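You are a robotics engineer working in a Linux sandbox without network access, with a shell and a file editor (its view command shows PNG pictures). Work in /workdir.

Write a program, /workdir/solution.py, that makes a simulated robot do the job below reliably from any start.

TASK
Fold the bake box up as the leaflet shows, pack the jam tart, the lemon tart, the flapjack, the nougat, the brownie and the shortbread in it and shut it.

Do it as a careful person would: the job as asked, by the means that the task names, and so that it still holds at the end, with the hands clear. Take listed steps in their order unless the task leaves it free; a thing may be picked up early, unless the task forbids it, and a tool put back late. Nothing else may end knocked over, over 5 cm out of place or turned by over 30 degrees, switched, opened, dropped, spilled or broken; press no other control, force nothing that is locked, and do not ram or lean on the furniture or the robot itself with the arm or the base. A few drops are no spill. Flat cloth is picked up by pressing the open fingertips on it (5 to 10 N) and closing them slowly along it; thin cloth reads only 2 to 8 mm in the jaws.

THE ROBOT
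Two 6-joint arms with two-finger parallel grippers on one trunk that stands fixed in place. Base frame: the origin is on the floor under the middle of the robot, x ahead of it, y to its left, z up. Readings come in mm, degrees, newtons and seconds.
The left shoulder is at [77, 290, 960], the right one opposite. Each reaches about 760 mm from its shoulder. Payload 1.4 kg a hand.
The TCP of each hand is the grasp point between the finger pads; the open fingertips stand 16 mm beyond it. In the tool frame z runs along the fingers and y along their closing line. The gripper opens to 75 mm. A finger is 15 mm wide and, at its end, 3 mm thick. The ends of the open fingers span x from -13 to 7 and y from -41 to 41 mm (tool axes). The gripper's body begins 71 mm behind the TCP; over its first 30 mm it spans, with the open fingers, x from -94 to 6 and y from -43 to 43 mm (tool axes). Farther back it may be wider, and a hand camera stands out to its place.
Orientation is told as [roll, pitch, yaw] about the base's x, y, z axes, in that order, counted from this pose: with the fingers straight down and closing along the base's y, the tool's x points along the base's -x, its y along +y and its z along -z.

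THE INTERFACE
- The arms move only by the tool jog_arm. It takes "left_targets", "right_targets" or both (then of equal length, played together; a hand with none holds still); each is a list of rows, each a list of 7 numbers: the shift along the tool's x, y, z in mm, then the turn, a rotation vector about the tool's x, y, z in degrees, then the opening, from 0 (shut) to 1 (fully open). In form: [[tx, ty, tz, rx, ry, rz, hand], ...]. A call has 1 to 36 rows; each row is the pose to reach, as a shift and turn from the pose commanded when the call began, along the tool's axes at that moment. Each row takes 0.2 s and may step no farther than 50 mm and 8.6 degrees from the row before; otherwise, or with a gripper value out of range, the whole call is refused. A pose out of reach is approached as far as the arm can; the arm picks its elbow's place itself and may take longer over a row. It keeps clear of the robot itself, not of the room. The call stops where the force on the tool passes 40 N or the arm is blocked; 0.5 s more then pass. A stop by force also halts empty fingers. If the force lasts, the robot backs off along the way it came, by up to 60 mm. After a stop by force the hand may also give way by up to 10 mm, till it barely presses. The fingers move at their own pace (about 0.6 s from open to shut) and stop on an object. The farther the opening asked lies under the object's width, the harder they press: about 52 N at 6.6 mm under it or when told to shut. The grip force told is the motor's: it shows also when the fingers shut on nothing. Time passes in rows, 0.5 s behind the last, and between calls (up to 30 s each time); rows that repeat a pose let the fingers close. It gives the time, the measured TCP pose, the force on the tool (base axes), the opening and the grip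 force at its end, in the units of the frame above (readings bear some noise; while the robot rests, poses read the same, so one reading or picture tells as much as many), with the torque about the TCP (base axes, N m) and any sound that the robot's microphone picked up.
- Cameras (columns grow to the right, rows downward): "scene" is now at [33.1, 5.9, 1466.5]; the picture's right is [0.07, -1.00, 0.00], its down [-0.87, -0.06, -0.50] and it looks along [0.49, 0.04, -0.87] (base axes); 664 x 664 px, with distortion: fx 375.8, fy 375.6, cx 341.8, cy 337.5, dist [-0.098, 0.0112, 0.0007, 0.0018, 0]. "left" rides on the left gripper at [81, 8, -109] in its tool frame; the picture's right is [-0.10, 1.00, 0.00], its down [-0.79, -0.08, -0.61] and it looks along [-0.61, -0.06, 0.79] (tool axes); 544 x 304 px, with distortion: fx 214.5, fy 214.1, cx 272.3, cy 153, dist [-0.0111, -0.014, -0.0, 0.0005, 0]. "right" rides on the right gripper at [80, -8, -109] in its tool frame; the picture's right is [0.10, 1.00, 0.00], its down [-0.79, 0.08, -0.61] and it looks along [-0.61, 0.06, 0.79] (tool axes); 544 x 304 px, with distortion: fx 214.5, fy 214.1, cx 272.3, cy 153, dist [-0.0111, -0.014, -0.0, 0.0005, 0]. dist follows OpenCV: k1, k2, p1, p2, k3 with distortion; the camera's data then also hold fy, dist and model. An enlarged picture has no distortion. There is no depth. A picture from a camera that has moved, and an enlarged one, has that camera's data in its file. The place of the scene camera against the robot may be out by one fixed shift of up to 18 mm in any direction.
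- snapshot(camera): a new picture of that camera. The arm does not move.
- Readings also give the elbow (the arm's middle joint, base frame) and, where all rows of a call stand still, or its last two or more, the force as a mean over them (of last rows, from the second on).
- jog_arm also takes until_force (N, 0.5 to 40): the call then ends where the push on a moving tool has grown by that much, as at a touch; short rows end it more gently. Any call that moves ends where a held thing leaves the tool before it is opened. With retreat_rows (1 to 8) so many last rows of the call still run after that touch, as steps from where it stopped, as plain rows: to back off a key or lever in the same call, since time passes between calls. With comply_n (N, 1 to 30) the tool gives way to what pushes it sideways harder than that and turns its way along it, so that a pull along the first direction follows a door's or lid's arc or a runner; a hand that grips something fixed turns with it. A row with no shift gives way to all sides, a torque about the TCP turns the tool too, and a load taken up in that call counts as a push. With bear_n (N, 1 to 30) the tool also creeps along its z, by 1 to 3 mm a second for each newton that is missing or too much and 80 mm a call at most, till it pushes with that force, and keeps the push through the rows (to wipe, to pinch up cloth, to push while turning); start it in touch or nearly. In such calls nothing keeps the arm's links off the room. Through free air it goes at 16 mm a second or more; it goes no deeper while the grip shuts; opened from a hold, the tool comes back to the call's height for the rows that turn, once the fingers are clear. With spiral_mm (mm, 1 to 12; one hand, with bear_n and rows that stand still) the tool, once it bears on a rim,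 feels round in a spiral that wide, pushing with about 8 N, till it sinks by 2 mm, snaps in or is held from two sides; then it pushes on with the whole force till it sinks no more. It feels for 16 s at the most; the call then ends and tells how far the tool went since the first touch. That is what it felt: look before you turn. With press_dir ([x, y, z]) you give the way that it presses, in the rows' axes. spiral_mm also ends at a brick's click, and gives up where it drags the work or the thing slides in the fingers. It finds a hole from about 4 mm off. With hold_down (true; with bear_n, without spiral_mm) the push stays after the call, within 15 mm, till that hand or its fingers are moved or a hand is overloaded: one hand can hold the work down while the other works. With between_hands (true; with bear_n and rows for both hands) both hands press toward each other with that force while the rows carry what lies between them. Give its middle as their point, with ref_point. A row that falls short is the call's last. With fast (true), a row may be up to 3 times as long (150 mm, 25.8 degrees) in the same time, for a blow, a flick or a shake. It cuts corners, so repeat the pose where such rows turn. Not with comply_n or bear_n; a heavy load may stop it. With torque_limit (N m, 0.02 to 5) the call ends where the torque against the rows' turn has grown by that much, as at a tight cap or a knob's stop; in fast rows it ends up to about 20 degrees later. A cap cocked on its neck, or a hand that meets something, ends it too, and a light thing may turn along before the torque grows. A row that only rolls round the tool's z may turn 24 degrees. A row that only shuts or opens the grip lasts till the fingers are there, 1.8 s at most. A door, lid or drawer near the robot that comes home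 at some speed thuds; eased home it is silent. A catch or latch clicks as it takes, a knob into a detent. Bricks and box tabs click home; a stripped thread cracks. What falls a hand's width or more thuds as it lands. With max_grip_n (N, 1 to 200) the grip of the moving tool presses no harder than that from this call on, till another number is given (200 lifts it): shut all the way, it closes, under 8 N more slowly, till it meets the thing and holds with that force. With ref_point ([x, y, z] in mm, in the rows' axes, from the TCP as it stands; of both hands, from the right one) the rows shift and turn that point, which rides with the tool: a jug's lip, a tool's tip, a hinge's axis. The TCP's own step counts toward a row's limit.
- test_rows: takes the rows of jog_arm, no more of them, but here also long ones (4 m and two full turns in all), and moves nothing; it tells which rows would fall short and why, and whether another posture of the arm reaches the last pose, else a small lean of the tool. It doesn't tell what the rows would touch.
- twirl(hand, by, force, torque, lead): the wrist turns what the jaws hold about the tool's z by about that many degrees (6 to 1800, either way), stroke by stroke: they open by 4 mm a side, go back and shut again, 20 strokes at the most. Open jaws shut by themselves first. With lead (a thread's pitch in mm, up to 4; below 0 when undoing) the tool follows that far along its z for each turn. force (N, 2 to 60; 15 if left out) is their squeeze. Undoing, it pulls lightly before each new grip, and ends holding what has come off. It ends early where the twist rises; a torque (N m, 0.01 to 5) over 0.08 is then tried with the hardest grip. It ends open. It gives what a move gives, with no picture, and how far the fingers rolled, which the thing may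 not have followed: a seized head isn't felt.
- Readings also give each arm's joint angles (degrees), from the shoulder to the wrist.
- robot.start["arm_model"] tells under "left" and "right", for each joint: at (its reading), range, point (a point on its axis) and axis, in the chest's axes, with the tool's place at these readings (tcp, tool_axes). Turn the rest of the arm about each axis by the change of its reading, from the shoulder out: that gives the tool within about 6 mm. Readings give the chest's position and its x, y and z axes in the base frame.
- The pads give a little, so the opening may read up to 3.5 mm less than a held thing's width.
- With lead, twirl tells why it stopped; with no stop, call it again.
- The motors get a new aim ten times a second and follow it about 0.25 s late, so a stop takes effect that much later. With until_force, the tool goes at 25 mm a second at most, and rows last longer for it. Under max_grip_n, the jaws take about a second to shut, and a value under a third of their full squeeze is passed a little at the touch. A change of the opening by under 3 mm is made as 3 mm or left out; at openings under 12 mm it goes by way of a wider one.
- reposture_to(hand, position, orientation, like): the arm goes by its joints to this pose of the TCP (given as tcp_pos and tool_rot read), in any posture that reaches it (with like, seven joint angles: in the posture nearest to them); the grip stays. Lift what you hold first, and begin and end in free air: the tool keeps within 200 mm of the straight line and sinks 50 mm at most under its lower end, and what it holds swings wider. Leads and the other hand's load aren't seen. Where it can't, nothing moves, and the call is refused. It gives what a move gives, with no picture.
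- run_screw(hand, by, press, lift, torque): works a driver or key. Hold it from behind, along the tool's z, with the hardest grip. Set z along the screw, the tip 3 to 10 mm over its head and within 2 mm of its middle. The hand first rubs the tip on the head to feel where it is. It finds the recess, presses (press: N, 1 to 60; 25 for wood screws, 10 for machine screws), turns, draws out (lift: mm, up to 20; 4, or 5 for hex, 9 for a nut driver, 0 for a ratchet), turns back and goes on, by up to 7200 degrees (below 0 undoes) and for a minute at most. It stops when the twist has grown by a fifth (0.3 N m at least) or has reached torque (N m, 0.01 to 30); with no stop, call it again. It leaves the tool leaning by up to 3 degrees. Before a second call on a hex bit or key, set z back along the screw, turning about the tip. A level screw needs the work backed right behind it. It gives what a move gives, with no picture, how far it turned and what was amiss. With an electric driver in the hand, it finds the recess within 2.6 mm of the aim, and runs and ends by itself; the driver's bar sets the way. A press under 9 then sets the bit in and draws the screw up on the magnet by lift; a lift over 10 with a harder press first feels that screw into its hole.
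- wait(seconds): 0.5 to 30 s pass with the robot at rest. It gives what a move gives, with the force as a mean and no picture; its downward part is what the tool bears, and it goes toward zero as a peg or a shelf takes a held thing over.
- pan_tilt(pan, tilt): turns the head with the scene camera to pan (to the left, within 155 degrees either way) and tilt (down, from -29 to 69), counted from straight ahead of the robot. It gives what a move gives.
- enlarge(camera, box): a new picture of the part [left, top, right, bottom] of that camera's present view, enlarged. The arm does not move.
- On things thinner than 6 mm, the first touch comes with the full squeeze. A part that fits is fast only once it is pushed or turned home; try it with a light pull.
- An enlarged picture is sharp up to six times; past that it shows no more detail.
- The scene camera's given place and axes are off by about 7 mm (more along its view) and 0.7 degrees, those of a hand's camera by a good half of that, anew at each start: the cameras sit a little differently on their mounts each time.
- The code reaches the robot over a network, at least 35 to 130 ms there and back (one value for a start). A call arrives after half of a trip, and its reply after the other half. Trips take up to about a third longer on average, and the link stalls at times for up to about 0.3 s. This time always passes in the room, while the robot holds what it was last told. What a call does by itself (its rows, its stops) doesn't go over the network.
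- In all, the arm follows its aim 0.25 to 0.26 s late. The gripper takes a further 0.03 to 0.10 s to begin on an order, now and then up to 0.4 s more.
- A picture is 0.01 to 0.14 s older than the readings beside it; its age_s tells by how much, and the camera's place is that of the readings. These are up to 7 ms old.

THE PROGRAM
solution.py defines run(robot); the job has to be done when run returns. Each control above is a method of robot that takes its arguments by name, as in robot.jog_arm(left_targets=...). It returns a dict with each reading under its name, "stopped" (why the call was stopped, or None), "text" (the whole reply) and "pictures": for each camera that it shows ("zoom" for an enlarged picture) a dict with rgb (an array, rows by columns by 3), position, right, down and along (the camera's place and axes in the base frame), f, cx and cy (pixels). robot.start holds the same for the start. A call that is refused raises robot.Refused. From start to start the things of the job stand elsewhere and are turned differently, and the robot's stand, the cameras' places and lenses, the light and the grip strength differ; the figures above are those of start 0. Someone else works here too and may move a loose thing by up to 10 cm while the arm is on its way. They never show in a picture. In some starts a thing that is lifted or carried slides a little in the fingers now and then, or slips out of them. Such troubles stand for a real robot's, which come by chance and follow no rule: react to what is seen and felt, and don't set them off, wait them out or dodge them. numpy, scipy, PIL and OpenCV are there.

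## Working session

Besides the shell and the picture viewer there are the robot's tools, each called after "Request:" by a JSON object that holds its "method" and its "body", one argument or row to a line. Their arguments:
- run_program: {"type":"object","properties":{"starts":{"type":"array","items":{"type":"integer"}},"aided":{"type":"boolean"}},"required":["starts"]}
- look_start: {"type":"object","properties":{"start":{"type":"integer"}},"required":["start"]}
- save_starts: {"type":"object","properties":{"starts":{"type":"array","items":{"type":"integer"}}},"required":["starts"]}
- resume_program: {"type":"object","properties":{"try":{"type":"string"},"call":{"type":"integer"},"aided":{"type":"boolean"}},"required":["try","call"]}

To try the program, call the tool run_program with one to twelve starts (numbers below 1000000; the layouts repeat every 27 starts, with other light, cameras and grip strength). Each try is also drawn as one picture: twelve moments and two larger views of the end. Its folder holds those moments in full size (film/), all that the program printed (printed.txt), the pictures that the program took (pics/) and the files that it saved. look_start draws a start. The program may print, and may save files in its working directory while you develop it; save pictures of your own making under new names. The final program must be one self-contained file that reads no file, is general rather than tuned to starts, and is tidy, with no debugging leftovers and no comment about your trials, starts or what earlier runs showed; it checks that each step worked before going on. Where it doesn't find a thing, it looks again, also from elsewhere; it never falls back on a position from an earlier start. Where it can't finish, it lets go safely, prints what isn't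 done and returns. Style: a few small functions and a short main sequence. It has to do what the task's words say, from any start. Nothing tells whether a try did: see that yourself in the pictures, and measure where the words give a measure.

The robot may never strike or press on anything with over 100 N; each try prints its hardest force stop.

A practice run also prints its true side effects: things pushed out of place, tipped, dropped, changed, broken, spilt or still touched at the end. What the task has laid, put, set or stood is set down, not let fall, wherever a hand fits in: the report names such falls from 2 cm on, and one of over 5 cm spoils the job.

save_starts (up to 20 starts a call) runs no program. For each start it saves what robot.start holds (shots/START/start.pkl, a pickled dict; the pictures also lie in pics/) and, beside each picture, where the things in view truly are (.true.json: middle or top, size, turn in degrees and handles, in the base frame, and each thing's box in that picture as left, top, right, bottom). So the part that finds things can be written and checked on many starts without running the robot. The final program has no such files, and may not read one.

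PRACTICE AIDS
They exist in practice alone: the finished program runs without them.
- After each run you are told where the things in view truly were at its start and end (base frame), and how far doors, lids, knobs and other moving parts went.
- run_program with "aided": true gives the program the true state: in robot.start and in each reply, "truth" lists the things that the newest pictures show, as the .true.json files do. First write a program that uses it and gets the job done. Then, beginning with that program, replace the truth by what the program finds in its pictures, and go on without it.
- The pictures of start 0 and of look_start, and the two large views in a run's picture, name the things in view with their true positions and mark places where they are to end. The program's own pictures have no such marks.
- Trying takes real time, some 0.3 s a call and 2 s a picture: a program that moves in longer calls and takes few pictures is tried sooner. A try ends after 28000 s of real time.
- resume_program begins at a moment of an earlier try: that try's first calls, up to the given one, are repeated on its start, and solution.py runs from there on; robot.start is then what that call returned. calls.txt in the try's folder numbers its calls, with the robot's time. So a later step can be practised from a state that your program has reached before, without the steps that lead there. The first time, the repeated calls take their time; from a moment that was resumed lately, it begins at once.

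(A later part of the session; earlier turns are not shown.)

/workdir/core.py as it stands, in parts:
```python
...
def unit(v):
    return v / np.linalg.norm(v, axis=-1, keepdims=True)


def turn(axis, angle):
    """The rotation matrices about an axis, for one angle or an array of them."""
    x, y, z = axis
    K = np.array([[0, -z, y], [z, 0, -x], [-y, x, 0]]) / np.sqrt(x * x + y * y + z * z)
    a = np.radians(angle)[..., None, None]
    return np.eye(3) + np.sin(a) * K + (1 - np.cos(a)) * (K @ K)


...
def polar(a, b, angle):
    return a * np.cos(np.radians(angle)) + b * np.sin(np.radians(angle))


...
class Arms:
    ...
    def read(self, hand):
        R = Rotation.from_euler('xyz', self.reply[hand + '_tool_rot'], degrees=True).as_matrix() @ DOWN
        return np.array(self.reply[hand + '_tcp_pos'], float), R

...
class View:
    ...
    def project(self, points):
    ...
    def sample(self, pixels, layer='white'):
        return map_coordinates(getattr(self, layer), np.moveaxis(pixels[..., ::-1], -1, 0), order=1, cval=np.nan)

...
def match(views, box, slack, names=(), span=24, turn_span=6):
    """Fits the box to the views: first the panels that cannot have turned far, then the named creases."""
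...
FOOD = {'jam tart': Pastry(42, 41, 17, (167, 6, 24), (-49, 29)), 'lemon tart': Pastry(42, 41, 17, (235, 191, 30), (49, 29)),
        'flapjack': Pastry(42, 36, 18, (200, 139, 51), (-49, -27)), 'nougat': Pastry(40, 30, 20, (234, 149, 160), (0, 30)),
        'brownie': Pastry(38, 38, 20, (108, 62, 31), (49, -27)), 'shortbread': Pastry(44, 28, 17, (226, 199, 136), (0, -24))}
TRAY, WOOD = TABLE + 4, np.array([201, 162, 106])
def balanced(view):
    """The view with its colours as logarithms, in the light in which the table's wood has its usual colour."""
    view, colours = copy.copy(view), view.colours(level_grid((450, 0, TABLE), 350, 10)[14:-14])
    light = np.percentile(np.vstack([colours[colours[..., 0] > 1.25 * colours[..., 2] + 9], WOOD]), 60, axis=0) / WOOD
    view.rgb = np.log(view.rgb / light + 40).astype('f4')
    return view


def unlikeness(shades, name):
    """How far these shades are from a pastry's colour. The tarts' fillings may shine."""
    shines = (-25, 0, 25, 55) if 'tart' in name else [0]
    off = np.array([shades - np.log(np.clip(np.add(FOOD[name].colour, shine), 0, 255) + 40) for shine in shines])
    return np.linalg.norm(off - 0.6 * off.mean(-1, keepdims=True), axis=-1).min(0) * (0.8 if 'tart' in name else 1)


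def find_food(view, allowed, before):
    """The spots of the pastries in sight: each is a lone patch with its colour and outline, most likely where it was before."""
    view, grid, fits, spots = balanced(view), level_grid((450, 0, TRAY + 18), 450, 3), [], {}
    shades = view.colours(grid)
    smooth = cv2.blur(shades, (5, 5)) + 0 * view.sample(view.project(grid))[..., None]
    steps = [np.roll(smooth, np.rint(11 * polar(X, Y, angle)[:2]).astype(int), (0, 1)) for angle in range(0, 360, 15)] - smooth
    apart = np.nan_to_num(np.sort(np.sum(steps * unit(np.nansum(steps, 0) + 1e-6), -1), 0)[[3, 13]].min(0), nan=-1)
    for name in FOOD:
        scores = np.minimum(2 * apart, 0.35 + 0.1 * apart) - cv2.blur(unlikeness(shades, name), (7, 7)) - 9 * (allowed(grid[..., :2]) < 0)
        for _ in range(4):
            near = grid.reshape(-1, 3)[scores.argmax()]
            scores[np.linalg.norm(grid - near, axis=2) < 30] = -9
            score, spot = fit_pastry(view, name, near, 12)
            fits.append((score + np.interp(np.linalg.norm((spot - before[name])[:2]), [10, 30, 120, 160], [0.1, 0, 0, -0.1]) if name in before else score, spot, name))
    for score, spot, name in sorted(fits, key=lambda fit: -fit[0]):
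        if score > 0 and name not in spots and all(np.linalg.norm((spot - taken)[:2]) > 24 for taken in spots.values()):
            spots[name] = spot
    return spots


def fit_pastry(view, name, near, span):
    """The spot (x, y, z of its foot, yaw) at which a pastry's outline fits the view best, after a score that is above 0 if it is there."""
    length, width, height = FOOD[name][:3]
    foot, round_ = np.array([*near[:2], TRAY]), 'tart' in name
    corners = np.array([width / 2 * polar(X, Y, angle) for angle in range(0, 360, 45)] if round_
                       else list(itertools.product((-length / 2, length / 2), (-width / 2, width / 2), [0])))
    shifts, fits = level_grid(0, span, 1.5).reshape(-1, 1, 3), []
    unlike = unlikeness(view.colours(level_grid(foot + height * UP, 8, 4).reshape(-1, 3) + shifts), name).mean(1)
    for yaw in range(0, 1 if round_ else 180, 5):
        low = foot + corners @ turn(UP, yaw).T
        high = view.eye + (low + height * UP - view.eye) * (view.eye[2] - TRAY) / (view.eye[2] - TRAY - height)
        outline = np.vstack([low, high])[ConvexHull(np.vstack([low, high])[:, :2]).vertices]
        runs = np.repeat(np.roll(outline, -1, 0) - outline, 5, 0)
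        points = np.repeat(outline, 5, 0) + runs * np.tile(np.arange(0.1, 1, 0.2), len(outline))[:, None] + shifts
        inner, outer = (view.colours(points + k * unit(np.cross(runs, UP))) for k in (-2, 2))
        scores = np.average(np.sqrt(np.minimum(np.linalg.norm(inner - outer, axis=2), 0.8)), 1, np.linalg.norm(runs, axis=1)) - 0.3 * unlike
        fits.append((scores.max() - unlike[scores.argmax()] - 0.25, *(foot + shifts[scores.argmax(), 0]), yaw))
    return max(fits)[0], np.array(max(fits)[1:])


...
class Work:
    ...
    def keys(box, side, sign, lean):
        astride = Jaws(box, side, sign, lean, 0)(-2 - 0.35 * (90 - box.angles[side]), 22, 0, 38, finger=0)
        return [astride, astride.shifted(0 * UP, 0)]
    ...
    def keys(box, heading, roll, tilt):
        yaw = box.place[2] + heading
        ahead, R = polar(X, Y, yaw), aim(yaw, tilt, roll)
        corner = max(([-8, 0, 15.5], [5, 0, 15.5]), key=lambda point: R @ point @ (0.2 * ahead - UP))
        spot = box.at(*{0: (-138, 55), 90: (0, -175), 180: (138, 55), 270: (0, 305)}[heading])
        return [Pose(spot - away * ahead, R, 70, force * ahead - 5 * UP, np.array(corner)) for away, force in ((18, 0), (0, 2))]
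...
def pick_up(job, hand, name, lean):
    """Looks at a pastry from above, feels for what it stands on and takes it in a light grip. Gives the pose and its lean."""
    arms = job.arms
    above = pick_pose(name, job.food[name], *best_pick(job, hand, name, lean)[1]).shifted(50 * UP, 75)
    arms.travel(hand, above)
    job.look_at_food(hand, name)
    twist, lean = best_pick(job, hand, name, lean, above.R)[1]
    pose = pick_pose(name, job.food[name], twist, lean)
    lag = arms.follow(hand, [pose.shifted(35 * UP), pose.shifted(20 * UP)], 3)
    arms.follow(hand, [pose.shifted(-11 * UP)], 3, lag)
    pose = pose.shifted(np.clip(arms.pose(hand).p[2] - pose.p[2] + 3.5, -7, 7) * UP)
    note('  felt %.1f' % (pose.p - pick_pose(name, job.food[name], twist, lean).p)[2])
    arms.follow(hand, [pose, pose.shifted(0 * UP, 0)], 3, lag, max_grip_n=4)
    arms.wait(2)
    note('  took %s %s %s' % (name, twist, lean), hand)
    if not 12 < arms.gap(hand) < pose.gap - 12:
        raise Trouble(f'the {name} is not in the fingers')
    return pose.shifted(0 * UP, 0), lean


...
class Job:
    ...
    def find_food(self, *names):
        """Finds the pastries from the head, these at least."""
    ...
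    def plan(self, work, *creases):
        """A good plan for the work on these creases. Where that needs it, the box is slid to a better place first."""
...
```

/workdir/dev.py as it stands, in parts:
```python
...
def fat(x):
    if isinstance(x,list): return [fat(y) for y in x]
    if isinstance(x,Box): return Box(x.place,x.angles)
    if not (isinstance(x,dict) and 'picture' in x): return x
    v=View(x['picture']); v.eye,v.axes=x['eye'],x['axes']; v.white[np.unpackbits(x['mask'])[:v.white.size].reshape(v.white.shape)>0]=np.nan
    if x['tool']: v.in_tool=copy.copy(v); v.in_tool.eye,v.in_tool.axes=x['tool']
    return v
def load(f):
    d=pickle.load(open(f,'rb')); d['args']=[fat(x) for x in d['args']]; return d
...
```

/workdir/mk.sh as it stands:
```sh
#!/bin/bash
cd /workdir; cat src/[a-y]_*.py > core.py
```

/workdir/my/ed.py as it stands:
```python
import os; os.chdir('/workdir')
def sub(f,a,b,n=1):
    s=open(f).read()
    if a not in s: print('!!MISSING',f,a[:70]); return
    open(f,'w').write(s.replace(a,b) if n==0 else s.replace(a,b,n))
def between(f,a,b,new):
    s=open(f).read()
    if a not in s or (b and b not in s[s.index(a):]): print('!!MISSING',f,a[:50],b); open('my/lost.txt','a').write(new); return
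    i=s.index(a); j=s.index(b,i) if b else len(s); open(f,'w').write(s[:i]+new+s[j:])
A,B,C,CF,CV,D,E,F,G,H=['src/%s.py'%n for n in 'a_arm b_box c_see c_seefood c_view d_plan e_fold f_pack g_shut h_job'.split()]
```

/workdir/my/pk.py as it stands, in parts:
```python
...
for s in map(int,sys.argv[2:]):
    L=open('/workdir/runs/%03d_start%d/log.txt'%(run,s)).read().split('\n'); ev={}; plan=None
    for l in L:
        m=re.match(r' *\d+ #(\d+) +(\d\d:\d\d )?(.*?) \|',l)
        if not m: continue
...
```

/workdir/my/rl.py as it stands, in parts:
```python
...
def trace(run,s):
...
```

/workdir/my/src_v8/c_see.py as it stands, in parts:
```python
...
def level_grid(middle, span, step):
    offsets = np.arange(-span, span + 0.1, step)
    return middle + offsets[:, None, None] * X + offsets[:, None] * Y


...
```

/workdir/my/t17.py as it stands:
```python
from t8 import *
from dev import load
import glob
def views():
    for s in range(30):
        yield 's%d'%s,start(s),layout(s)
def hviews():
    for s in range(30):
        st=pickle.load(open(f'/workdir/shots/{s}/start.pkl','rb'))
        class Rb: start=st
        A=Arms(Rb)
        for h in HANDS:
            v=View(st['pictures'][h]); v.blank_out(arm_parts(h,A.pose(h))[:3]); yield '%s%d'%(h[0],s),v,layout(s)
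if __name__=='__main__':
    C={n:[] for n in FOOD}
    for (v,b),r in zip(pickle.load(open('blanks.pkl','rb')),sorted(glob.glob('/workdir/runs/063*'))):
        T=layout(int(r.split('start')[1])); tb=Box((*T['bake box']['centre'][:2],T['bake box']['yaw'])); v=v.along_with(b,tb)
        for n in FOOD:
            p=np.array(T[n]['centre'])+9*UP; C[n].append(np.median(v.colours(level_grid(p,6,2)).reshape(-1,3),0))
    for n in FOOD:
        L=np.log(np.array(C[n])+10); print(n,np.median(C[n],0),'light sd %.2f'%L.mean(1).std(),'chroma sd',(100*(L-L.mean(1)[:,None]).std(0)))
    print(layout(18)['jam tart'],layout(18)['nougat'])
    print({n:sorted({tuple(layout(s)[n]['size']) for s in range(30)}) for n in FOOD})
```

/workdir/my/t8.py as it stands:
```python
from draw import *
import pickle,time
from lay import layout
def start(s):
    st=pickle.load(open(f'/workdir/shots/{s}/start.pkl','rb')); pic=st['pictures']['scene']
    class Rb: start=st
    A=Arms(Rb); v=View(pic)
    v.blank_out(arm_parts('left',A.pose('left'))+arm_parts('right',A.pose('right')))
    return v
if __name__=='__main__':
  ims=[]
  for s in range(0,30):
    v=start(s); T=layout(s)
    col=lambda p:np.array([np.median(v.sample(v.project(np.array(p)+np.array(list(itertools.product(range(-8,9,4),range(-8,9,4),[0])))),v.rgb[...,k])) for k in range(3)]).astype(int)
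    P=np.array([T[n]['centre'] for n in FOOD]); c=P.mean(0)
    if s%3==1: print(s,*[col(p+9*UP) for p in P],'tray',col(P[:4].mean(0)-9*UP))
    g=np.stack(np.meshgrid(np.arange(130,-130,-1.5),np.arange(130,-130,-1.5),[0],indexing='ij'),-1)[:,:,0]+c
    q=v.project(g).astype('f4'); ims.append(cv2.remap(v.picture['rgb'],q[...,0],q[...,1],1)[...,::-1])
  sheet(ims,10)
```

```bash
cd /workdir; ./lg.sh 71 86 "== raise_back" 110 150; sed -n '/def roll_front/,/^def press_tabs/p' my/src_v8/e_fold.py;  sed -n '/def lock_front/,/^def square/p' my/src_v8/e_fold.py
```

```text
2177 #943 21:55 == raise_back
2177 #943 plan 16 left -1 10 0 0 -20 90 30
2198 #949 pinched | g 2.6 f 18
2211 #957 lifted | LID 10 g 2.6 f 18
2230 #965 s73 0.80 [-1 -3 0] BW=24 !LBE=109 | RS 89 LID -0 BW 24 LF 58 
2230 #965 21:56 == pack jam tart
2230 #966 food74 fl[-3 1 2] ja[-1 1 0] br[-3 0 -2] sh[-2 -1 1] le[-2 -2 0] no[-5 0 4]
2230 #966 picks {left: 12 right: 20}
2230 #966 plan 20 left 0 -5 None
2242 #969 food75 ja[4 -6 0]
2246 #972 felt 6.4
2251 #975 took jam tart 330 40 | g 35.4 f 4
2259 #980 put | g 35.4 f 5
2262 #981 21:57 == pack lemon tart
2266 #983 food76 fl[-4 1 2] sh[-2 -2 1] br[-3 0 -2] no[-3 0 4] le[-1 -1 0]
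2266 #983 picks {left: -51 right: 20}
2266 #983 plan -35 -> 21 [-40. -80. 0.] left left side -1 0
2280 #987 slid | [397 85 -5 1] g 2.6 f 14
2289 #993 s77 0.85 [-2 2 0]
2289 #993 plan 19 right 0 35 None
2296 #996 food78 le[-6 -4 0]
2299 #999 felt -0.4
2303 #1002 took lemon tart 0 35 | g 34.9 f 5
2312 #1007 put | g 34.9 f 5
2315 #1008 21:57 == pack flapjack
2320 #1010 food79 fl[-4 1 2] sh[-2 -2 1] br[-3 0 -2] no[-5 0 -1] le[2 1 0] ja[-1 6 0]
2320 #1010 picks {left: 14 right: 20}
2320 #1010 plan 20 left 0 10 None
2330 #1013 food80 fl[2 -2 2]
2334 #1016 felt 5.0
2339 #1019 took flapjack 180 35 | g 29.6 f 6
2346 #1024 put | [396 92 -4 0] g 29.6 f 7
2349 #1025 21:58 == pack nougat
2354 #1027 food81 le[1 3 0] br[-3 0 -3] sh[-2 -1 0] no[-4 1 -2] ja[-1 5 0] fl[-1 1 -89]
2354 #1027 picks {left: -29 right: 16}
2354 #1027 plan 25 right 0 30 None
2360 #1030 food82 no[-13 -4 -2]
2364 #1033 felt -0.2
2370 #1036 took nougat 180 30 | g 24.1 f 8
2374 #1038 check83 0.65
2377 #1041 put | g 21.9 f 11
2380 #1042 21:58 == pack brownie
2386 #1044 food84 br[-3 0 -3] le[2 3 0] sh[-2 -1 0] fl[-1 1 -89] ja[-1 5 0] no[0 1 -1]
2386 #1044 picks {left: 16 right: 16}
2386 #1044 plan 19 left 0 25 None
2395 #1047 food85 br[0 -3 -3]
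2399 #1050 felt 3.9
2404 #1053 took brownie 180 35 | g 33.7 f 3
2411 #1058 put | g 33.7 f 3
2413 #1059 21:59 == pack shortbread
2418 #1061 food86 le[2 2 0] no[-1 1 -1] sh[-1 -3 0] fl[-1 1 -89] ja[-1 0 0] br[-4 4 1]
2418 #1061 picks {left: -25 right: 4}
2418 #1061 plan 23 right 0 30 None
2426 #1064 food87 sh[-7 -4 0]
2430 #1067 felt 0.2
2435 #1070 took shortbread 270 40 | g 36.6 f 7
2440 #1072 check88 0.61
2444 #1075 put | g 36.6 f 6
2446 #1076 22:00 == shut
2451 #1077 plan 21 left 1 -10 0 -1 0 0
2456 #1079 check89 0.69
2476 #1086 swung | LID 55 BW 90 [391 85 -1 0] 
2482 #1092 held | LID 68 RBE 90 
2487 #1098 tucked | LID 64 LF 97 
2493 #1105 lowered | LID 79 BW 88 LF 114 [401 77 -3 0] 
2496 #1107 out | LID 84 LF 92 
2538 #1117 s90 0.81 [0 8 0] BW=93 !LID=88 RBE=83 | LLW 89 LID 95 LF 84 
2538 #1118 end
2538 #1118 22:02 END cpu 185 {LFE: 90 IW: 98 WT: 81 FW: 90 LS: 90 RFE: 90 RS: 89 LBE: 89 LLW: 89 LID: 95 BW: 88 LF: 84 RLW: 91 RBE: 89}
def roll_front(job):
    """Rolls the inner wall down over the ears and squeezes its tabs along the floor, up to their slots."""
    arms = job.arms
    hand, style = job.stage(roll_work(job.box), 'front wall', 'wall top')
    jaws = Jaws(job.box, 'front wall', *style)
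    way = roll_way(job.box, jaws)
    job.hover(hand, way[0].shifted(10 * UP + 15 * jaws.out))
    arms.follow(hand, way, 8, tries=3, max_grip_n=30)
    note('  rolled', hand)
    for height in (24, CARD):
        arms.move(hand, [jaws(-CARD / 2, height, 0, 9.5, (1, 4), finger=1, squeeze=8)] * 10, max_grip_n=60)
        note('  squeezed %.1f' % (arms.pose(hand).point[2] - TABLE), hand)
        gap = arms.gap(hand)
        arms.move(hand, [jaws(-3, CARD, 0, min(gap + 6, 75), (0, 14 * (height > CARD)), finger=1)] * 6, 12)
    loose = jaws(3.2, 6, 0, min(gap + (20 if gap < 11 else 50), 75), finger=0)
    arms.move(hand, [loose] * 3 + [loose.shifted(70 * UP)], 12)
    note('  loose', hand)
    if not 7.3 < gap < 11:
        raise Trouble('the inner wall does not go down')
    job.box = job.box.but(dict.fromkeys(family('front wall'), 90))
    job.survey()


def press_tabs(job):
def lock_front(job):
    """Locks the front wall round the ears, and with them the sides."""
    for part in (roll_front, press_tabs):
        if job.arms.clicks < 2:
            part(job)
    job.locked, job.creases_at_work = family('front wall') + SIDES + EARS[::2], ()
    job.box = job.box.but(dict.fromkeys(job.locked, 90))
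    job.survey()


def square_side(job, name):
```

```bash
cd /workdir/my; cat pk2.py; cat ../src/c_see.py | sed -n 1,75p; python3 - <<'E'
import json,glob
S={}
for f in glob.glob('/workdir/shots/*/pics/*scene*.true.json'):
    d=json.load(open(f)); 
    for t in (d if isinstance(d,list) else d.get('things',d)):
        S.setdefault(t['name'],set()).add(tuple(t.get('size',())))
for k,v in S.items():
    if 'bake box ' not in k: print(k,len(v),list(v)[:3])
E
```

```text
from rl import *
def show(run,s,which):
    ims=[]
    off=pickle.load(open(sorted(glob.glob('/workdir/runs/%03d_start%d/0*.state'%(run,s)))[0],'rb'))['off']
    x=pickle.load(open('/workdir/runs/%03d_start%d/fixed.state'%(run,s),'rb')); print(s,'off',off,*[(x['zero'][h],x['mounts'][h][:3]) for h in HANDS])
    for f in sorted(glob.glob('/workdir/runs/%03d_start%d/*food.pkl'%(run,s))):
        d=load(f); v,found,_=d['args']
        if len(found)!=1 or list(found)[0][:2] not in which: continue
        im=np.ascontiguousarray(v.picture['rgb'][...,::-1])
        for n,p in d['food'].items():
            L,W,H=FOOD[n][:3]; c=np.array([(-L,-W,H),(L,-W,H),(L,W,H),(-L,W,H)])/2@turn(UP,p[3]).T+p[:3]+[*off[:2],0]
            cv2.polylines(im,[v.project(c).astype('i4')],True,(0,255,0),1)
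        ims.append(im); which=which.replace(list(found)[0][:2],'')
    return ims
ims=show(71,38,'le fl')+show(71,53,'fl sh')+show(71,86,'ja fl')
cv2.imwrite('v.jpg',np.vstack([np.hstack(ims[i:i+2]) for i in range(0,6,2)]))


def edge_table():
    """Points along the panels' edges and slots: their panel, place and way out, and whether the card is cut there."""
    rows = []
    slots = [np.array([(u, -66.7), (u + 35, -66.7), (u + 35, -71.6), (u, -71.6)]) for u in (-68, 33)]
    for index, outline in [(i, panel[3]) for i, panel in enumerate(PANELS.values())] + [(0, slot) for slot in slots]:
        for a, b in zip(outline, np.roll(outline, -1, 0)):
            count, out = int(np.linalg.norm(b - a) / 6), unit(np.array([b[1] - a[1], a[0] - b[0]]))
            for point in a + np.outer((np.arange(count) + 0.5) / max(count, 1), b - a):
                beyond = [i for i, panel in enumerate(PANELS.values())
                          if cv2.pointPolygonTest(panel[3].astype('f4'), point + out, False) > 0]
                rows.append((index, (*point, 0), (*out, 0), beyond in ([], [index]), beyond == [index]))
    return [np.array(column) for column in zip(*rows)]


EDGE_PANEL, EDGE_POINT, EDGE_OUT, EDGE_CUT, EDGE_SLOT = edge_table()
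CONVEX = [ConvexHull(panel[3]).equations for panel in PANELS.values()]


def on_panels(names):
    return np.array([name in names for name in PANELS])[EDGE_PANEL]


def edges(box):
    """The edge points of the box, their ways out and their panels' normals."""
    R, t = (np.array(x)[EDGE_PANEL] for x in zip(*map(box.frame, PANELS)))
    return (R @ EDGE_POINT[..., None])[..., 0] + t, (R @ EDGE_OUT[..., None])[..., 0], R[..., 2]


def first_hit(box, eye, points):
    """How far along the ray to each point the box is met: 1 at the point, infinite where it is missed."""
    nearest = np.full(len(points), np.inf)
    for name, sides in zip(PANELS, CONVEX):
        R, t = box.frame(name)
        start, rays = (eye - t) @ R, (points - eye) @ R
        far = -start[2] / np.where(rays[:, 2] == 0, 1e-9, rays[:, 2])
        inside = ((start + far[:, None] * rays)[:, :2] @ sides[:, :2].T + sides[:, 2]).max(1) < 0.3
        nearest = np.where(inside & (far > 0), np.minimum(nearest, far), nearest)
    return nearest


SHADE = 0.35


class View:
    """A picture and its camera's true place. white is high on card and low on wood and cut edges."""

    def __init__(self, picture):
        self.picture, self.eye = picture, np.array(picture['position'], float)
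        self.axes = np.array([picture['right'], picture['down'], picture['along']], float)
        self.rgb = gaussian_filter(picture['rgb'].astype('f4'), (0.7, 0.7, 0))
        self.white, self.shade = (self.rgb[..., 2] + 4) / (self.rgb[..., 0] + 35), -SHADE * np.log(self.rgb[..., 0] + 20)

    def moved(self, shift, R, pivot=0):
        """This view with its camera turned about the pivot and then shifted."""
        view = copy.copy(self)
        view.eye, view.axes = pivot + shift + R @ (self.eye - pivot), self.axes @ R.T
        return view

    def along_with(self, old, new):
        """This view, moved as a box moves from its old place to its new one."""
        return self.moved(new.at(0, 0) - old.at(0, 0), turn(UP, new.place[2] - old.place[2]), old.at(0, 0))

    def depth(self, points):
        return (points - self.eye) @ self.axes[2]

    def project(self, points):
        x, y, z = np.moveaxis((points - self.eye) @ self.axes.T, -1, 0)
        x, y = np.clip([x, y] / np.maximum(z, 1), -1.7, 1.7)
        k1, k2, p1, p2, _ = self.picture.get('dist', np.zeros(5))
        r2, f = x * x + y * y, self.picture['f']
        k = 1 + k1 * r2 + k2 * r2 * r2
        x, y = x * k + 2 * p1 * x * y + p2 * (r2 + 2 * x * x), y * k + p1 * (r2 + 2 * y * y) + 2 * p2 * x * y
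        return np.stack([x * f + self.picture['cx'], y * self.picture.get('fy', f) + self.picture['cy']], -1)
bake box 1 [(183.0, 153.0, 3.0)]
jam tart 1 [(42.0, 41.0, 17.0)]
lemon tart 1 [(42.0, 41.0, 17.0)]
flapjack 1 [(42.0, 36.0, 18.0)]
nougat 1 [(40.0, 30.0, 20.0)]
brownie 1 [(38.0, 38.0, 20.0)]
shortbread 1 [(44.0, 28.0, 17.0)]
baking tray 1 [(170.0, 240.0, 8.0)]
```

```bash
cd /workdir/my; cat > pk3.py <<'E'
from rl import *
ims=[]
off=pickle.load(open(sorted(glob.glob('/workdir/runs/071_start53/0*.state'))[0],'rb'))['off']
for n in (67,70,73):
    d=load('/workdir/runs/071_start53/%03d_food.pkl'%n); v,found,near=d['args']
    im=np.ascontiguousarray(v.picture['rgb'][...,::-1]); L,W,H=FOOD['shortbread'][:3]
    for p,col in ((d['food']['shortbread']+[*off[:2],0,0],(0,255,0)),(found['shortbread']+[0,0,H/2,0],(0,0,255)),(near+[0,0,H/2,0],(255,0,0))):
        c=np.array([(-L,-W,H),(L,-W,H),(L,W,H),(-L,W,H)])/2@turn(UP,p[3]).T+p[:3]
        cv2.polylines(im,[v.project(c).astype('i4')],True,col,1)
    ims.append(cv2.resize(im[40:290,130:410],None,fx=1.6,fy=1.6))
cv2.imwrite('v.jpg',np.hstack(ims))
E
python3 pk3.py
```

```text
(no output)
```

View /workdir/my/v.jpg

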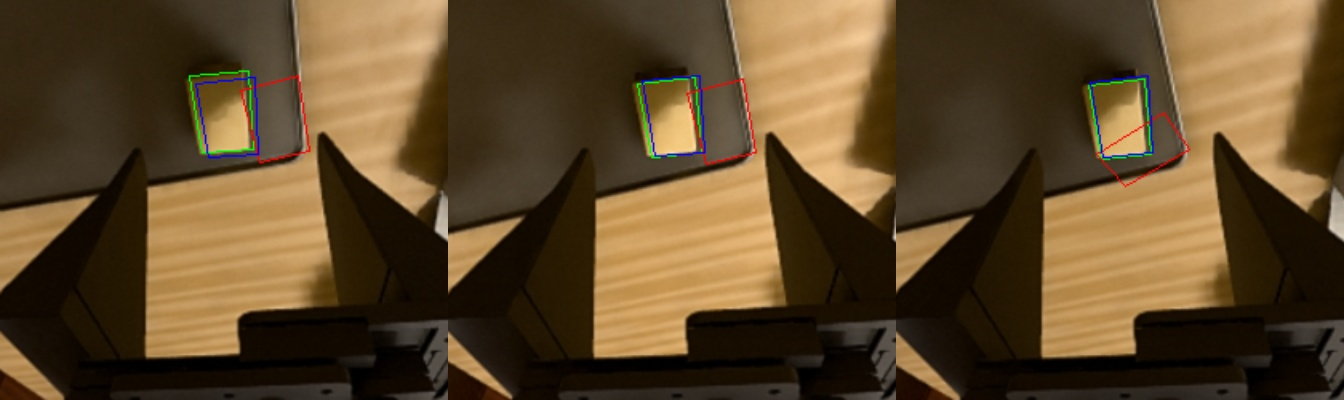

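```bash
cd /workdir/my; cat > pk4.py <<'E'
from rl import *
def light(view,p=60):
    colours = view.colours(level_grid((450, 0, TABLE), 350, 10)[14:-14])
    return (100*np.percentile(np.vstack([colours[colours[..., 0] > 1.25 * colours[..., 2] + 9], WOOD]), p, axis=0) / WOOD).round().astype(int)
for s in (37,38,53,81,85,86):
    x=pickle.load(open('/workdir/runs/071_start%d/fixed.state'%s,'rb')); P={k:fat(v) for k,v in x['parked'].items()}
    print(s,{k[0]:light(v) for k,v in P.items()})
    row=[]
    for f in sorted(glob.glob('/workdir/runs/071_start%d/*food.pkl'%s)):
        d=load(f); v,found,near=d['args']
        if not isinstance(near,np.ndarray): continue
        row.append('%s%s%d'%(list(found)[0][:2],light(v),light(v,85)[0]))
    print('   ',*row)
E
grep -n "import" rl.py t8.py | head; sed -i 's/^from rl import \*/from rl import *\nfrom dev import fat/' pk4.py; python3 pk4.py; sed -n '/def colours/,/^def /p' ../src/c_see.py | head -30
```

```text
rl.py:1:import sys; sys.path.insert(0,'/workdir')
rl.py:2:from dev import *
t8.py:1:from draw import *
t8.py:2:import pickle,time
t8.py:3:from lay import layout
37 {'s': array([97, 96, 99]), 'l': array([81, 79, 84]), 'r': array([126, 139, 158])}
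    ja[126 130 137]127 le[79 76 72]86 le[125 128 136]127 fl[117 115 108]125 no[74 69 64]78 br[98 93 99]126 sh[64 64 56]74
38 {'s': array([101,  98,  97]), 'l': array([87, 86, 88]), 'r': array([ 95,  96, 105])}
    ja[67 60 59]83 le[63 60 60]83 fl[112 115 132]121 no[ 97 100 115]106 br[108 113 136]113 sh[108 112 130]115
53 {'s': array([90, 91, 91]), 'l': array([100,  99, 101]), 'r': array([ 97,  98, 110])}
    ja[107 101  89]113 le[96 91 82]102 fl[98 93 86]104 fl[102  96  89]106 no[104  99  91]110 br[94 90 83]101 sh[50 48 48]92 sh[49 46 43]100 sh[45 41 39]93
81 {'s': array([92, 92, 91]), 'l': array([69, 68, 71]), 'r': array([83, 84, 92])}
    ja[69 64 58]81 le[74 69 60]81 fl[70 61 56]80 no[74 71 66]79 br[73 70 63]79 sh[75 73 66]82
85 {'s': array([118, 115, 114]), 'l': array([103, 101, 113]), 'r': array([97, 95, 98])}
    ja[100  98 102]108 le[115 113 119]122 fl[80 78 79]107 no[93 91 92]106 br[95 88 78]104 sh[93 90 89]108
86 {'s': array([117, 117, 123]), 'l': array([104, 107, 116]), 'r': array([ 88,  91, 104])}
    ja[81 83 81]97 le[88 88 94]102 fl[ 98  97 108]110 no[ 87  89 104]94 br[102 106 116]110 sh[111 118 142]113
    def colours(self, grid):
        return cv2.remap(self.rgb, self.project(grid).astype('f4'), None, cv2.INTER_LINEAR)

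    def blank_out(self, groups):
        """Leaves out what these groups of points cover."""
        mask = np.zeros(self.white.shape, 'u1')
        for points in groups:
            if np.sum(self.depth(points) > 25) > 2:
                cv2.fillConvexPoly(mask, cv2.convexHull(self.project(points[self.depth(points) > 25]).astype('i4')), 1)
        self.white = np.where(cv2.dilate(mask, np.ones((11, 11))) > 0, np.nan, self.white)


class Borders:
    """The places where a view should show card ending: white card at a cut edge or against the table, or a steep face's shade."""

    def __init__(self, view, box, names=PANELS):
        points, outs, normals = edges(box)
        index = np.tile(np.nonzero(on_panels(names) & (view.depth(points) > 40) & np.isfinite(view.sample(view.project(points))))[0], 2)
        face = np.repeat([CARD / 2, -CARD / 2], len(index) // 2)
        points, outs, normals = points[index] + face[:, None] * normals[index], outs[index], normals[index]
        far = np.linalg.norm(points - view.eye, axis=1)[:, None]
        rays, pixel = (points - view.eye) / far, far / view.picture['f']
        runs = np.cross(outs, normals)
        across = unit(np.cross(rays, runs))
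        across *= np.sign(np.sum(across * (outs * -np.sum(rays * normals, 1)[:, None] + normals * np.sum(rays * outs, 1)[:, None]), 1)
                          * face)[:, None]
        cut = EDGE_CUT[index] & (-np.sum(rays * outs, 1) * CARD > 1.2 * pixel[:, 0])
        facing = np.sum(rays * normals, 1) * face < 0
        inner, here, outer = first_hit(box, view.eye, np.vstack([points + k * across for k in (-3, 0, 4)])).reshape(3, -1)
        keep = np.isfinite(inner) & (np.minimum(inner, here) > 1 - 14 / far[:, 0])
```

```bash
cd /workdir; cp -r src my/src_v9; PYTHONPATH=my python3 - <<'E'
from ed import *
sub(CF,"""    light = np.percentile(np.vstack([colours[colours[..., 0] > 1.25 * colours[..., 2] + 9], WOOD]), 60, axis=0) / WOOD
""","""    warm = np.vstack([colours[colours[..., 0] > 1.25 * colours[..., 2] + 9], WOOD])
    light = np.percentile(warm[warm[:, 0] > 0.6 * np.percentile(warm[:, 0], 93)], 58, axis=0) / WOOD
""")
between(CF,"def find_food(","def fit_pastry",'''def find_food(view, allowed, before, known):
    """The spots of the pastries in sight, beside the known ones: each is a lone patch with its colour and outline, most likely where it was before."""
    view, grid, fits, spots = balanced(view), level_grid((450, 0, TRAY + 18), 450, 3), [], dict(known)
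    shades = view.colours(grid)
    smooth = cv2.blur(shades, (5, 5)) + 0 * view.sample(view.project(grid))[..., None]
    steps = [np.roll(smooth, np.rint(11 * polar(X, Y, angle)[:2]).astype(int), (0, 1)) for angle in range(0, 360, 15)] - smooth
    apart = np.nan_to_num(np.sort(np.sum(steps * unit(np.nansum(steps, 0) + 1e-6), -1), 0)[[3, 13]].min(0), nan=-1)
    for name in sorted(FOOD.keys() - known):
        scores = np.minimum(2 * apart, 0.35 + 0.1 * apart) - cv2.blur(unlikeness(shades, name), (7, 7)) - 9 * (allowed(grid[..., :2]) < 0)
        for _ in range(4):
            near = grid.reshape(-1, 3)[scores.argmax()]
            scores[np.linalg.norm(grid - near, axis=2) < 30] = -9
            score, spot = fit_pastry(view, name, near, 12)
            fits.append((score + np.interp(np.linalg.norm((spot - before[name])[:2]), [10, 30, 120, 160], [0.1, 0, 0, -0.1]) if name in before else score, spot, name))
    for score, spot, name in sorted(fits, key=lambda fit: -fit[0]):
        if score > 0 and name not in spots and all(np.linalg.norm((spot - taken)[:2]) > 24 for taken in spots.values()):
            spots[name] = spot
    return spots


''')
E
./mk.sh; cd my; cat > pk5.py <<'E'
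from rl import *
for r in sorted(glob.glob('/workdir/runs/07[13-9]_start*')):
    row=[]; fs=sorted(glob.glob(r+'/0*.state'))
    if not fs: continue
    off=pickle.load(open(fs[0],'rb'))['off']
    for f in sorted(glob.glob(r+'/*food.pkl')):
        d=load(f); v,found,near=d['args']
        if not isinstance(near,np.ndarray): continue
        n=list(found)[0]; v=balanced(v); sc,sp=fit_pastry(v,n,near,24); t=d['food'][n]
        wrong=max(fit_pastry(v,n,near+np.r_[55*polar(X,Y,a),0],24)[0] for a in (0,90,180,270))
        row.append('%s %.2f/%.2f %s'%(n[:2],sc,wrong,np.r_[sp[:2]-t[:2]-off[:2],0 if 'tart' in n else (sp[3]-t[3]+90)%180-90].round().astype(int)))
    if row: print(r[-11:],*row)
E
time python3 pk5.py
```

```text
071_start37 ja 0.34/-0.28 [-7 -3  0] le -0.63/0.21 [ 6 91  0] le 0.31/-0.19 [-12  -5   0] fl 0.41/-0.31 [-12   0   0] no 0.22/-0.16 [ -5 -12  -3] br 0.38/-0.09 [-12  -2   6] sh 0.34/-0.07 [ -3 -11  -1]
071_start38 ja 0.30/-0.03 [ 18 -11   0] le 0.28/-0.18 [ 21 -11   0] fl 0.26/-0.08 [-6 -1  0] no 0.12/-0.05 [-11  -3   2] br 0.27/-0.04 [ -8  -2 -89] sh 0.09/-0.03 [-14  -2   4]
071_start53 ja 0.27/-0.02 [-11  -6   0] le 0.33/-0.20 [ -2 -12   0] fl -0.71/-0.11 [-60 103  -3] fl 0.40/-0.19 [-3 -9  2] no 0.59/-0.18 [-5 -7 -2] br 0.23/-0.10 [ -3  -5 -88] sh 0.27/0.13 [10 -4 10] sh 0.32/0.14 [-2 -2  4] sh 0.38/0.13 [-1 -3 -1]
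071_start81 ja 0.32/-0.38 [ 10 -11   0] le 0.30/-0.18 [ 15 -15   0] fl 0.19/-0.25 [ 9 -8  2] no 0.52/-0.03 [ 3 -2 -1] br 0.07/-0.14 [ 7 -8 -2] sh 0.56/0.07 [2 1 1]
071_start85 ja 0.27/-0.32 [3 2 0] le 0.31/-0.26 [9 3 0] fl 0.24/-0.02 [4 0 2] no 0.30/0.07 [4 2 4] br 0.31/-0.20 [  2 -11 -87] sh 0.39/0.02 [4 1 1]
071_start86 ja 0.28/-0.35 [ 4 -6  0] le 0.21/-0.34 [-6 -4  0] fl 0.41/-0.42 [ 2 -2  2] no 0.29/-0.02 [-13  -4  -2] br 0.33/-0.13 [ 0 -3 87] sh 0.18/0.00 [-7 -4  0]
real	0m15.853s
user	0m15.707s
sys	0m0.140s
```

```bash
cd /workdir; cat my/f4.py | head -30; PYTHONPATH=my python3 - <<'E'
from ed import *
sub(CF,"""        scores = np.average(np.sqrt(np.minimum(np.linalg.norm(inner - outer, axis=2), 0.8)), 1, np.linalg.norm(runs, axis=1)) - 0.3 * unlike
""","""        contrast = np.sum((inner - outer) * unit(np.median(inner, 1)[:, None] - outer + 1e-6), 2)
        scores = np.average(np.sqrt(np.clip(contrast, 0, 0.8)), 1, np.linalg.norm(runs, axis=1)) - 0.3 * unlike
""")
E
./mk.sh; cd my; time python3 pk5.py
```

```text
from t17 import *
for n in (74,77,80,83,86,89,92,95,98):
    d=load('/workdir/runs/065_start36/%03d_food.pkl'%n); v=balanced(d['args'][0]); r=[]
    for k,t in d['food'].items():
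        if np.isfinite(v.sample(v.project(level_grid(t[:3],10,10)))).all() and v.depth(t[:3])<260:
            s,p=fit_pastry(v,k,t[:3]+[8,-8,0],24); r.append('%s %.2f %s bg %.2f'%(k[:2],s,(p-t)[[0,1,3]].astype(int),fit_pastry(v,k,np.array([420,-120,0]),15)[0]))
    print(n,list(d['args'][1]),*r)
071_start37 ja 0.11/-0.39 [-1 -4  0] le -0.69/-0.13 [ 6 86  0] le 0.17/-0.28 [-12  -4   0] fl 0.39/-0.35 [-12   0   0] no 0.14/-0.26 [ -5 -10  -3] br 0.30/-0.20 [-12  -2   6] sh 0.29/-0.17 [ -4 -11  -1]
071_start38 ja 0.11/-0.19 [ 18 -11   0] le 0.19/-0.23 [ 21 -10   0] fl 0.22/-0.12 [3 0 0] no -0.12/-0.18 [ 7  0 -3] br 0.22/-0.12 [-15  -7 -84] sh -0.08/-0.12 [-12  -2  -1]
071_start53 ja 0.16/-0.19 [-14  -8   0] le 0.17/-0.29 [  3 -15   0] fl -0.72/-0.23 [-60 103  -3] fl 0.39/-0.25 [-3 -9  2] no 0.59/-0.23 [-5 -7 -2] br 0.11/-0.19 [ -3 -14 -88] sh 0.10/0.09 [ 10   2 -90] sh 0.26/0.08 [10 -5  4] sh 0.31/0.10 [ 6 -4 -1]
071_start81 ja 0.24/-0.34 [ 12 -11   0] le 0.11/-0.29 [ 18 -16   0] fl 0.16/-0.35 [ 9 -8 -3] no 0.51/-0.07 [ 2  1 -1] br -0.04/-0.24 [ 9 -8 -2] sh 0.56/0.01 [2 1 1]
071_start85 ja 0.16/-0.35 [3 2 0] le 0.17/-0.33 [9 3 0] fl 0.13/-0.11 [15  5  2] no 0.16/-0.01 [ 10  10 -86] br 0.26/-0.25 [  2 -14  88] sh 0.27/-0.04 [14  4  6]
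071_start86 ja 0.04/-0.48 [ 7 -8  0] le 0.06/-0.45 [-12  -4   0] fl 0.16/-0.46 [ 3 -2 -3] no 0.24/-0.23 [-9 -5 -2] br 0.16/-0.21 [ 2 -3 -3] sh 0.16/-0.07 [-7 -4  0]
real	0m25.067s
user	0m24.915s
sys	0m0.140s
```

```bash
cd /workdir; PYTHONPATH=my python3 - <<'E'
from ed import *
sub(CF,"""        contrast = np.sum((inner - outer) * unit(np.median(inner, 1)[:, None] - outer + 1e-6), 2)
        scores = np.average(np.sqrt(np.clip(contrast, 0, 0.8)), 1, np.linalg.norm(runs, axis=1)) - 0.3 * unlike
""","""        scores = np.average(np.sqrt(np.minimum(np.linalg.norm(inner - outer, axis=2), 0.8)), 1, np.linalg.norm(runs, axis=1)) - 0.3 * unlike
""")
E
./mk.sh; cd my; cat > pk6.py <<'E'
from rl import *
span=float(sys.argv[1]); ok=rej=0
for r in sorted(glob.glob('/workdir/runs/07[13-9]_start*')):
    row=[]; fs=sorted(glob.glob(r+'/0*.state'))
    if not fs: continue
    for f in sorted(glob.glob(r+'/*food.pkl')):
        d=load(f); v,found,near=d['args']
        if not isinstance(near,np.ndarray): continue
        n=list(found)[0]; v=balanced(v); s0,p0=fit_pastry(v,n,near,24)
        if s0<0: continue
        for dist,a in [(0,0)]+list(zip((20,30,40,50,60,70,80,90),range(0,3600,137))):
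            q=near+np.r_[dist*polar(X,Y,a),0]; s,p=fit_pastry(v,n,q,span); acc=s>0 and np.abs(p-q)[:2].max()<span-8
            if acc and np.linalg.norm((p-p0)[:2])>6 or dist==0 and not acc: row.append('%s d%d %.2f/%.2f e%.0f'%(n[:2],dist,s,s0,np.linalg.norm((p-p0)[:2])))
            ok+=acc; rej+=not acc
    if row: print(r[-11:],*row)
print(ok,rej)
E
time python3 pk6.py 39
```

```text
071_start37 ja d30 0.35/0.34 e6 no d60 0.06/0.22 e79
071_start38 le d20 0.28/0.28 e8 br d30 0.23/0.27 e7 br d90 0.00/0.27 e68
071_start53 sh d30 0.27/0.27 e7 sh d50 0.21/0.27 e82 sh d70 0.05/0.27 e76 sh d80 0.22/0.27 e109 sh d20 0.29/0.32 e10 sh d70 0.03/0.32 e91 sh d80 0.23/0.32 e103 sh d20 0.42/0.38 e8 sh d70 0.05/0.38 e90 sh d80 0.23/0.38 e95
071_start81 sh d70 0.08/0.56 e70
071_start85 no d80 0.06/0.30 e83
071_start86 le d30 0.27/0.21 e8 no d30 0.34/0.29 e6
110 232
real	1m11.194s
user	1m10.161s
sys	0m0.:00s
```

```bash
cd /workdir/my; cat > pk7.py <<'E'
from rl import *
run=int(sys.argv[1])
for s in map(int,sys.argv[2:]):
    L=open('/workdir/runs/%03d_start%d/log.txt'%(run,s)).read().split('\n'); ev={}; plan=None
    for l in L:
        m=re.match(r' *\d+ #(\d+) +(\d\d:\d\d )?(.*?) \|',l)
        if not m: continue
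        n,t=int(m[1]),m[3]
        if t.startswith('== pack'): name=t.split("'")[1]
        elif t.startswith('plan') and '->' not in t: plan=t.split(' ',2)[2].replace(' None','')
        elif t.startswith('felt'): ev[n]=(name,plan.split()[0])
    G={n:{h:A.gap(h) for h in HANDS} for n,kind,A,box,true,food in trace(run,s)}
    print(s,' | '.join('%s %s %s'%(e[0][:2],e[1][0],' '.join('%.1f'%G[k][e[1]] for k in range(n-2,n+6) if k in G and k!=n-1)) for n,e in ev.items()))
E
python3 pk7.py 71 37 38 53 81 85 86
```

```text
37 ja r 61.0 61.0 61.0 45.1 36.3 36.1 36.1 | le r 63.0 60.1 60.1 50.0 35.4 35.4 35.4 | fl r 60.3 54.5 54.3 35.8 30.0 30.0 30.0 | no l 59.9 51.0 51.0 27.4 22.7 22.7 22.7 | br r 62.9 56.8 56.8 46.8 32.5 32.5 32.5 | sh l 49.7 46.8 46.8 36.7 25.5 25.5 25.5
38 ja l 63.0 63.0 63.0 40.1 35.9 35.9 35.9 | le l 62.9 62.9 62.9 43.9 31.7 31.7 31.7 | fl r 56.0 56.0 56.0 35.3 32.0 32.0 32.0 | no r 62.8 50.8 50.8 31.8 26.6 26.6 26.6 | br r 56.8 56.6 56.8 38.1 32.3 32.3 32.3 | sh r 56.9 47.9 47.9 38.9 24.8 24.8 24.8
53 ja l 62.7 62.7 62.7 44.0 35.4 35.4 35.4 | le l 63.1 63.1 63.1 39.2 35.2 35.2 35.2 | fl l 63.1 62.9 63.1 44.0 35.9 35.9 35.9 | no l 59.0 58.7 59.0 40.3 34.3 34.3 34.3 | br l 57.2 57.2 57.2 47.3 32.6 32.6 32.6 | sh l 61.6 47.7 48.0 27.1 0.4 16.5 16.5 | sh l 57.2 48.0 48.2 38.9 0.4 16.5 16.5 | sh l 62.9 62.9 62.9 40.9 0.0 16.1 16.1
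81 ja l 63.0 63.0 63.0 45.0 36.0 36.0 36.0 | le l 62.8 62.8 62.8 36.4 36.0 36.0 36.0 | fl l 66.0 56.8 57.0 45.0 30.4 30.4 30.4 | no r 50.4 50.4 50.4 34.4 26.4 26.4 26.4 | br l 57.0 57.0 57.0 35.8 33.2 33.2 33.2 | sh r 57.0 48.0 48.0 32.0 24.2 24.2 24.2
85 ja r 61.2 60.8 61.2 39.8 35.9 35.9 35.9 | le r 63.2 60.1 60.1 41.3 35.9 35.9 35.9 | fl r 61.6 55.8 55.8 35.1 30.8 30.8 30.8 | no r 56.9 51.1 51.1 37.8 26.5 26.5 26.5 | br l 60.1 56.9 56.9 38.2 32.8 32.8 32.8 | sh r 59.7 47.6 47.6 37.4 23.0 23.4 23.4
86 ja l 63.1 63.1 63.1 40.0 35.4 35.4 35.4 | le r 61.2 61.4 61.2 49.3 34.9 34.9 34.9 | fl l 56.8 56.8 56.8 35.2 29.6 29.6 29.6 | no r 54.4 48.5 48.3 29.6 24.1 24.1 24.1 | br l 56.6 56.6 56.6 36.4 33.7 33.7 33.7 | sh r 62.7 62.7 62.6 42.3 36.6 36.6 36.6
```

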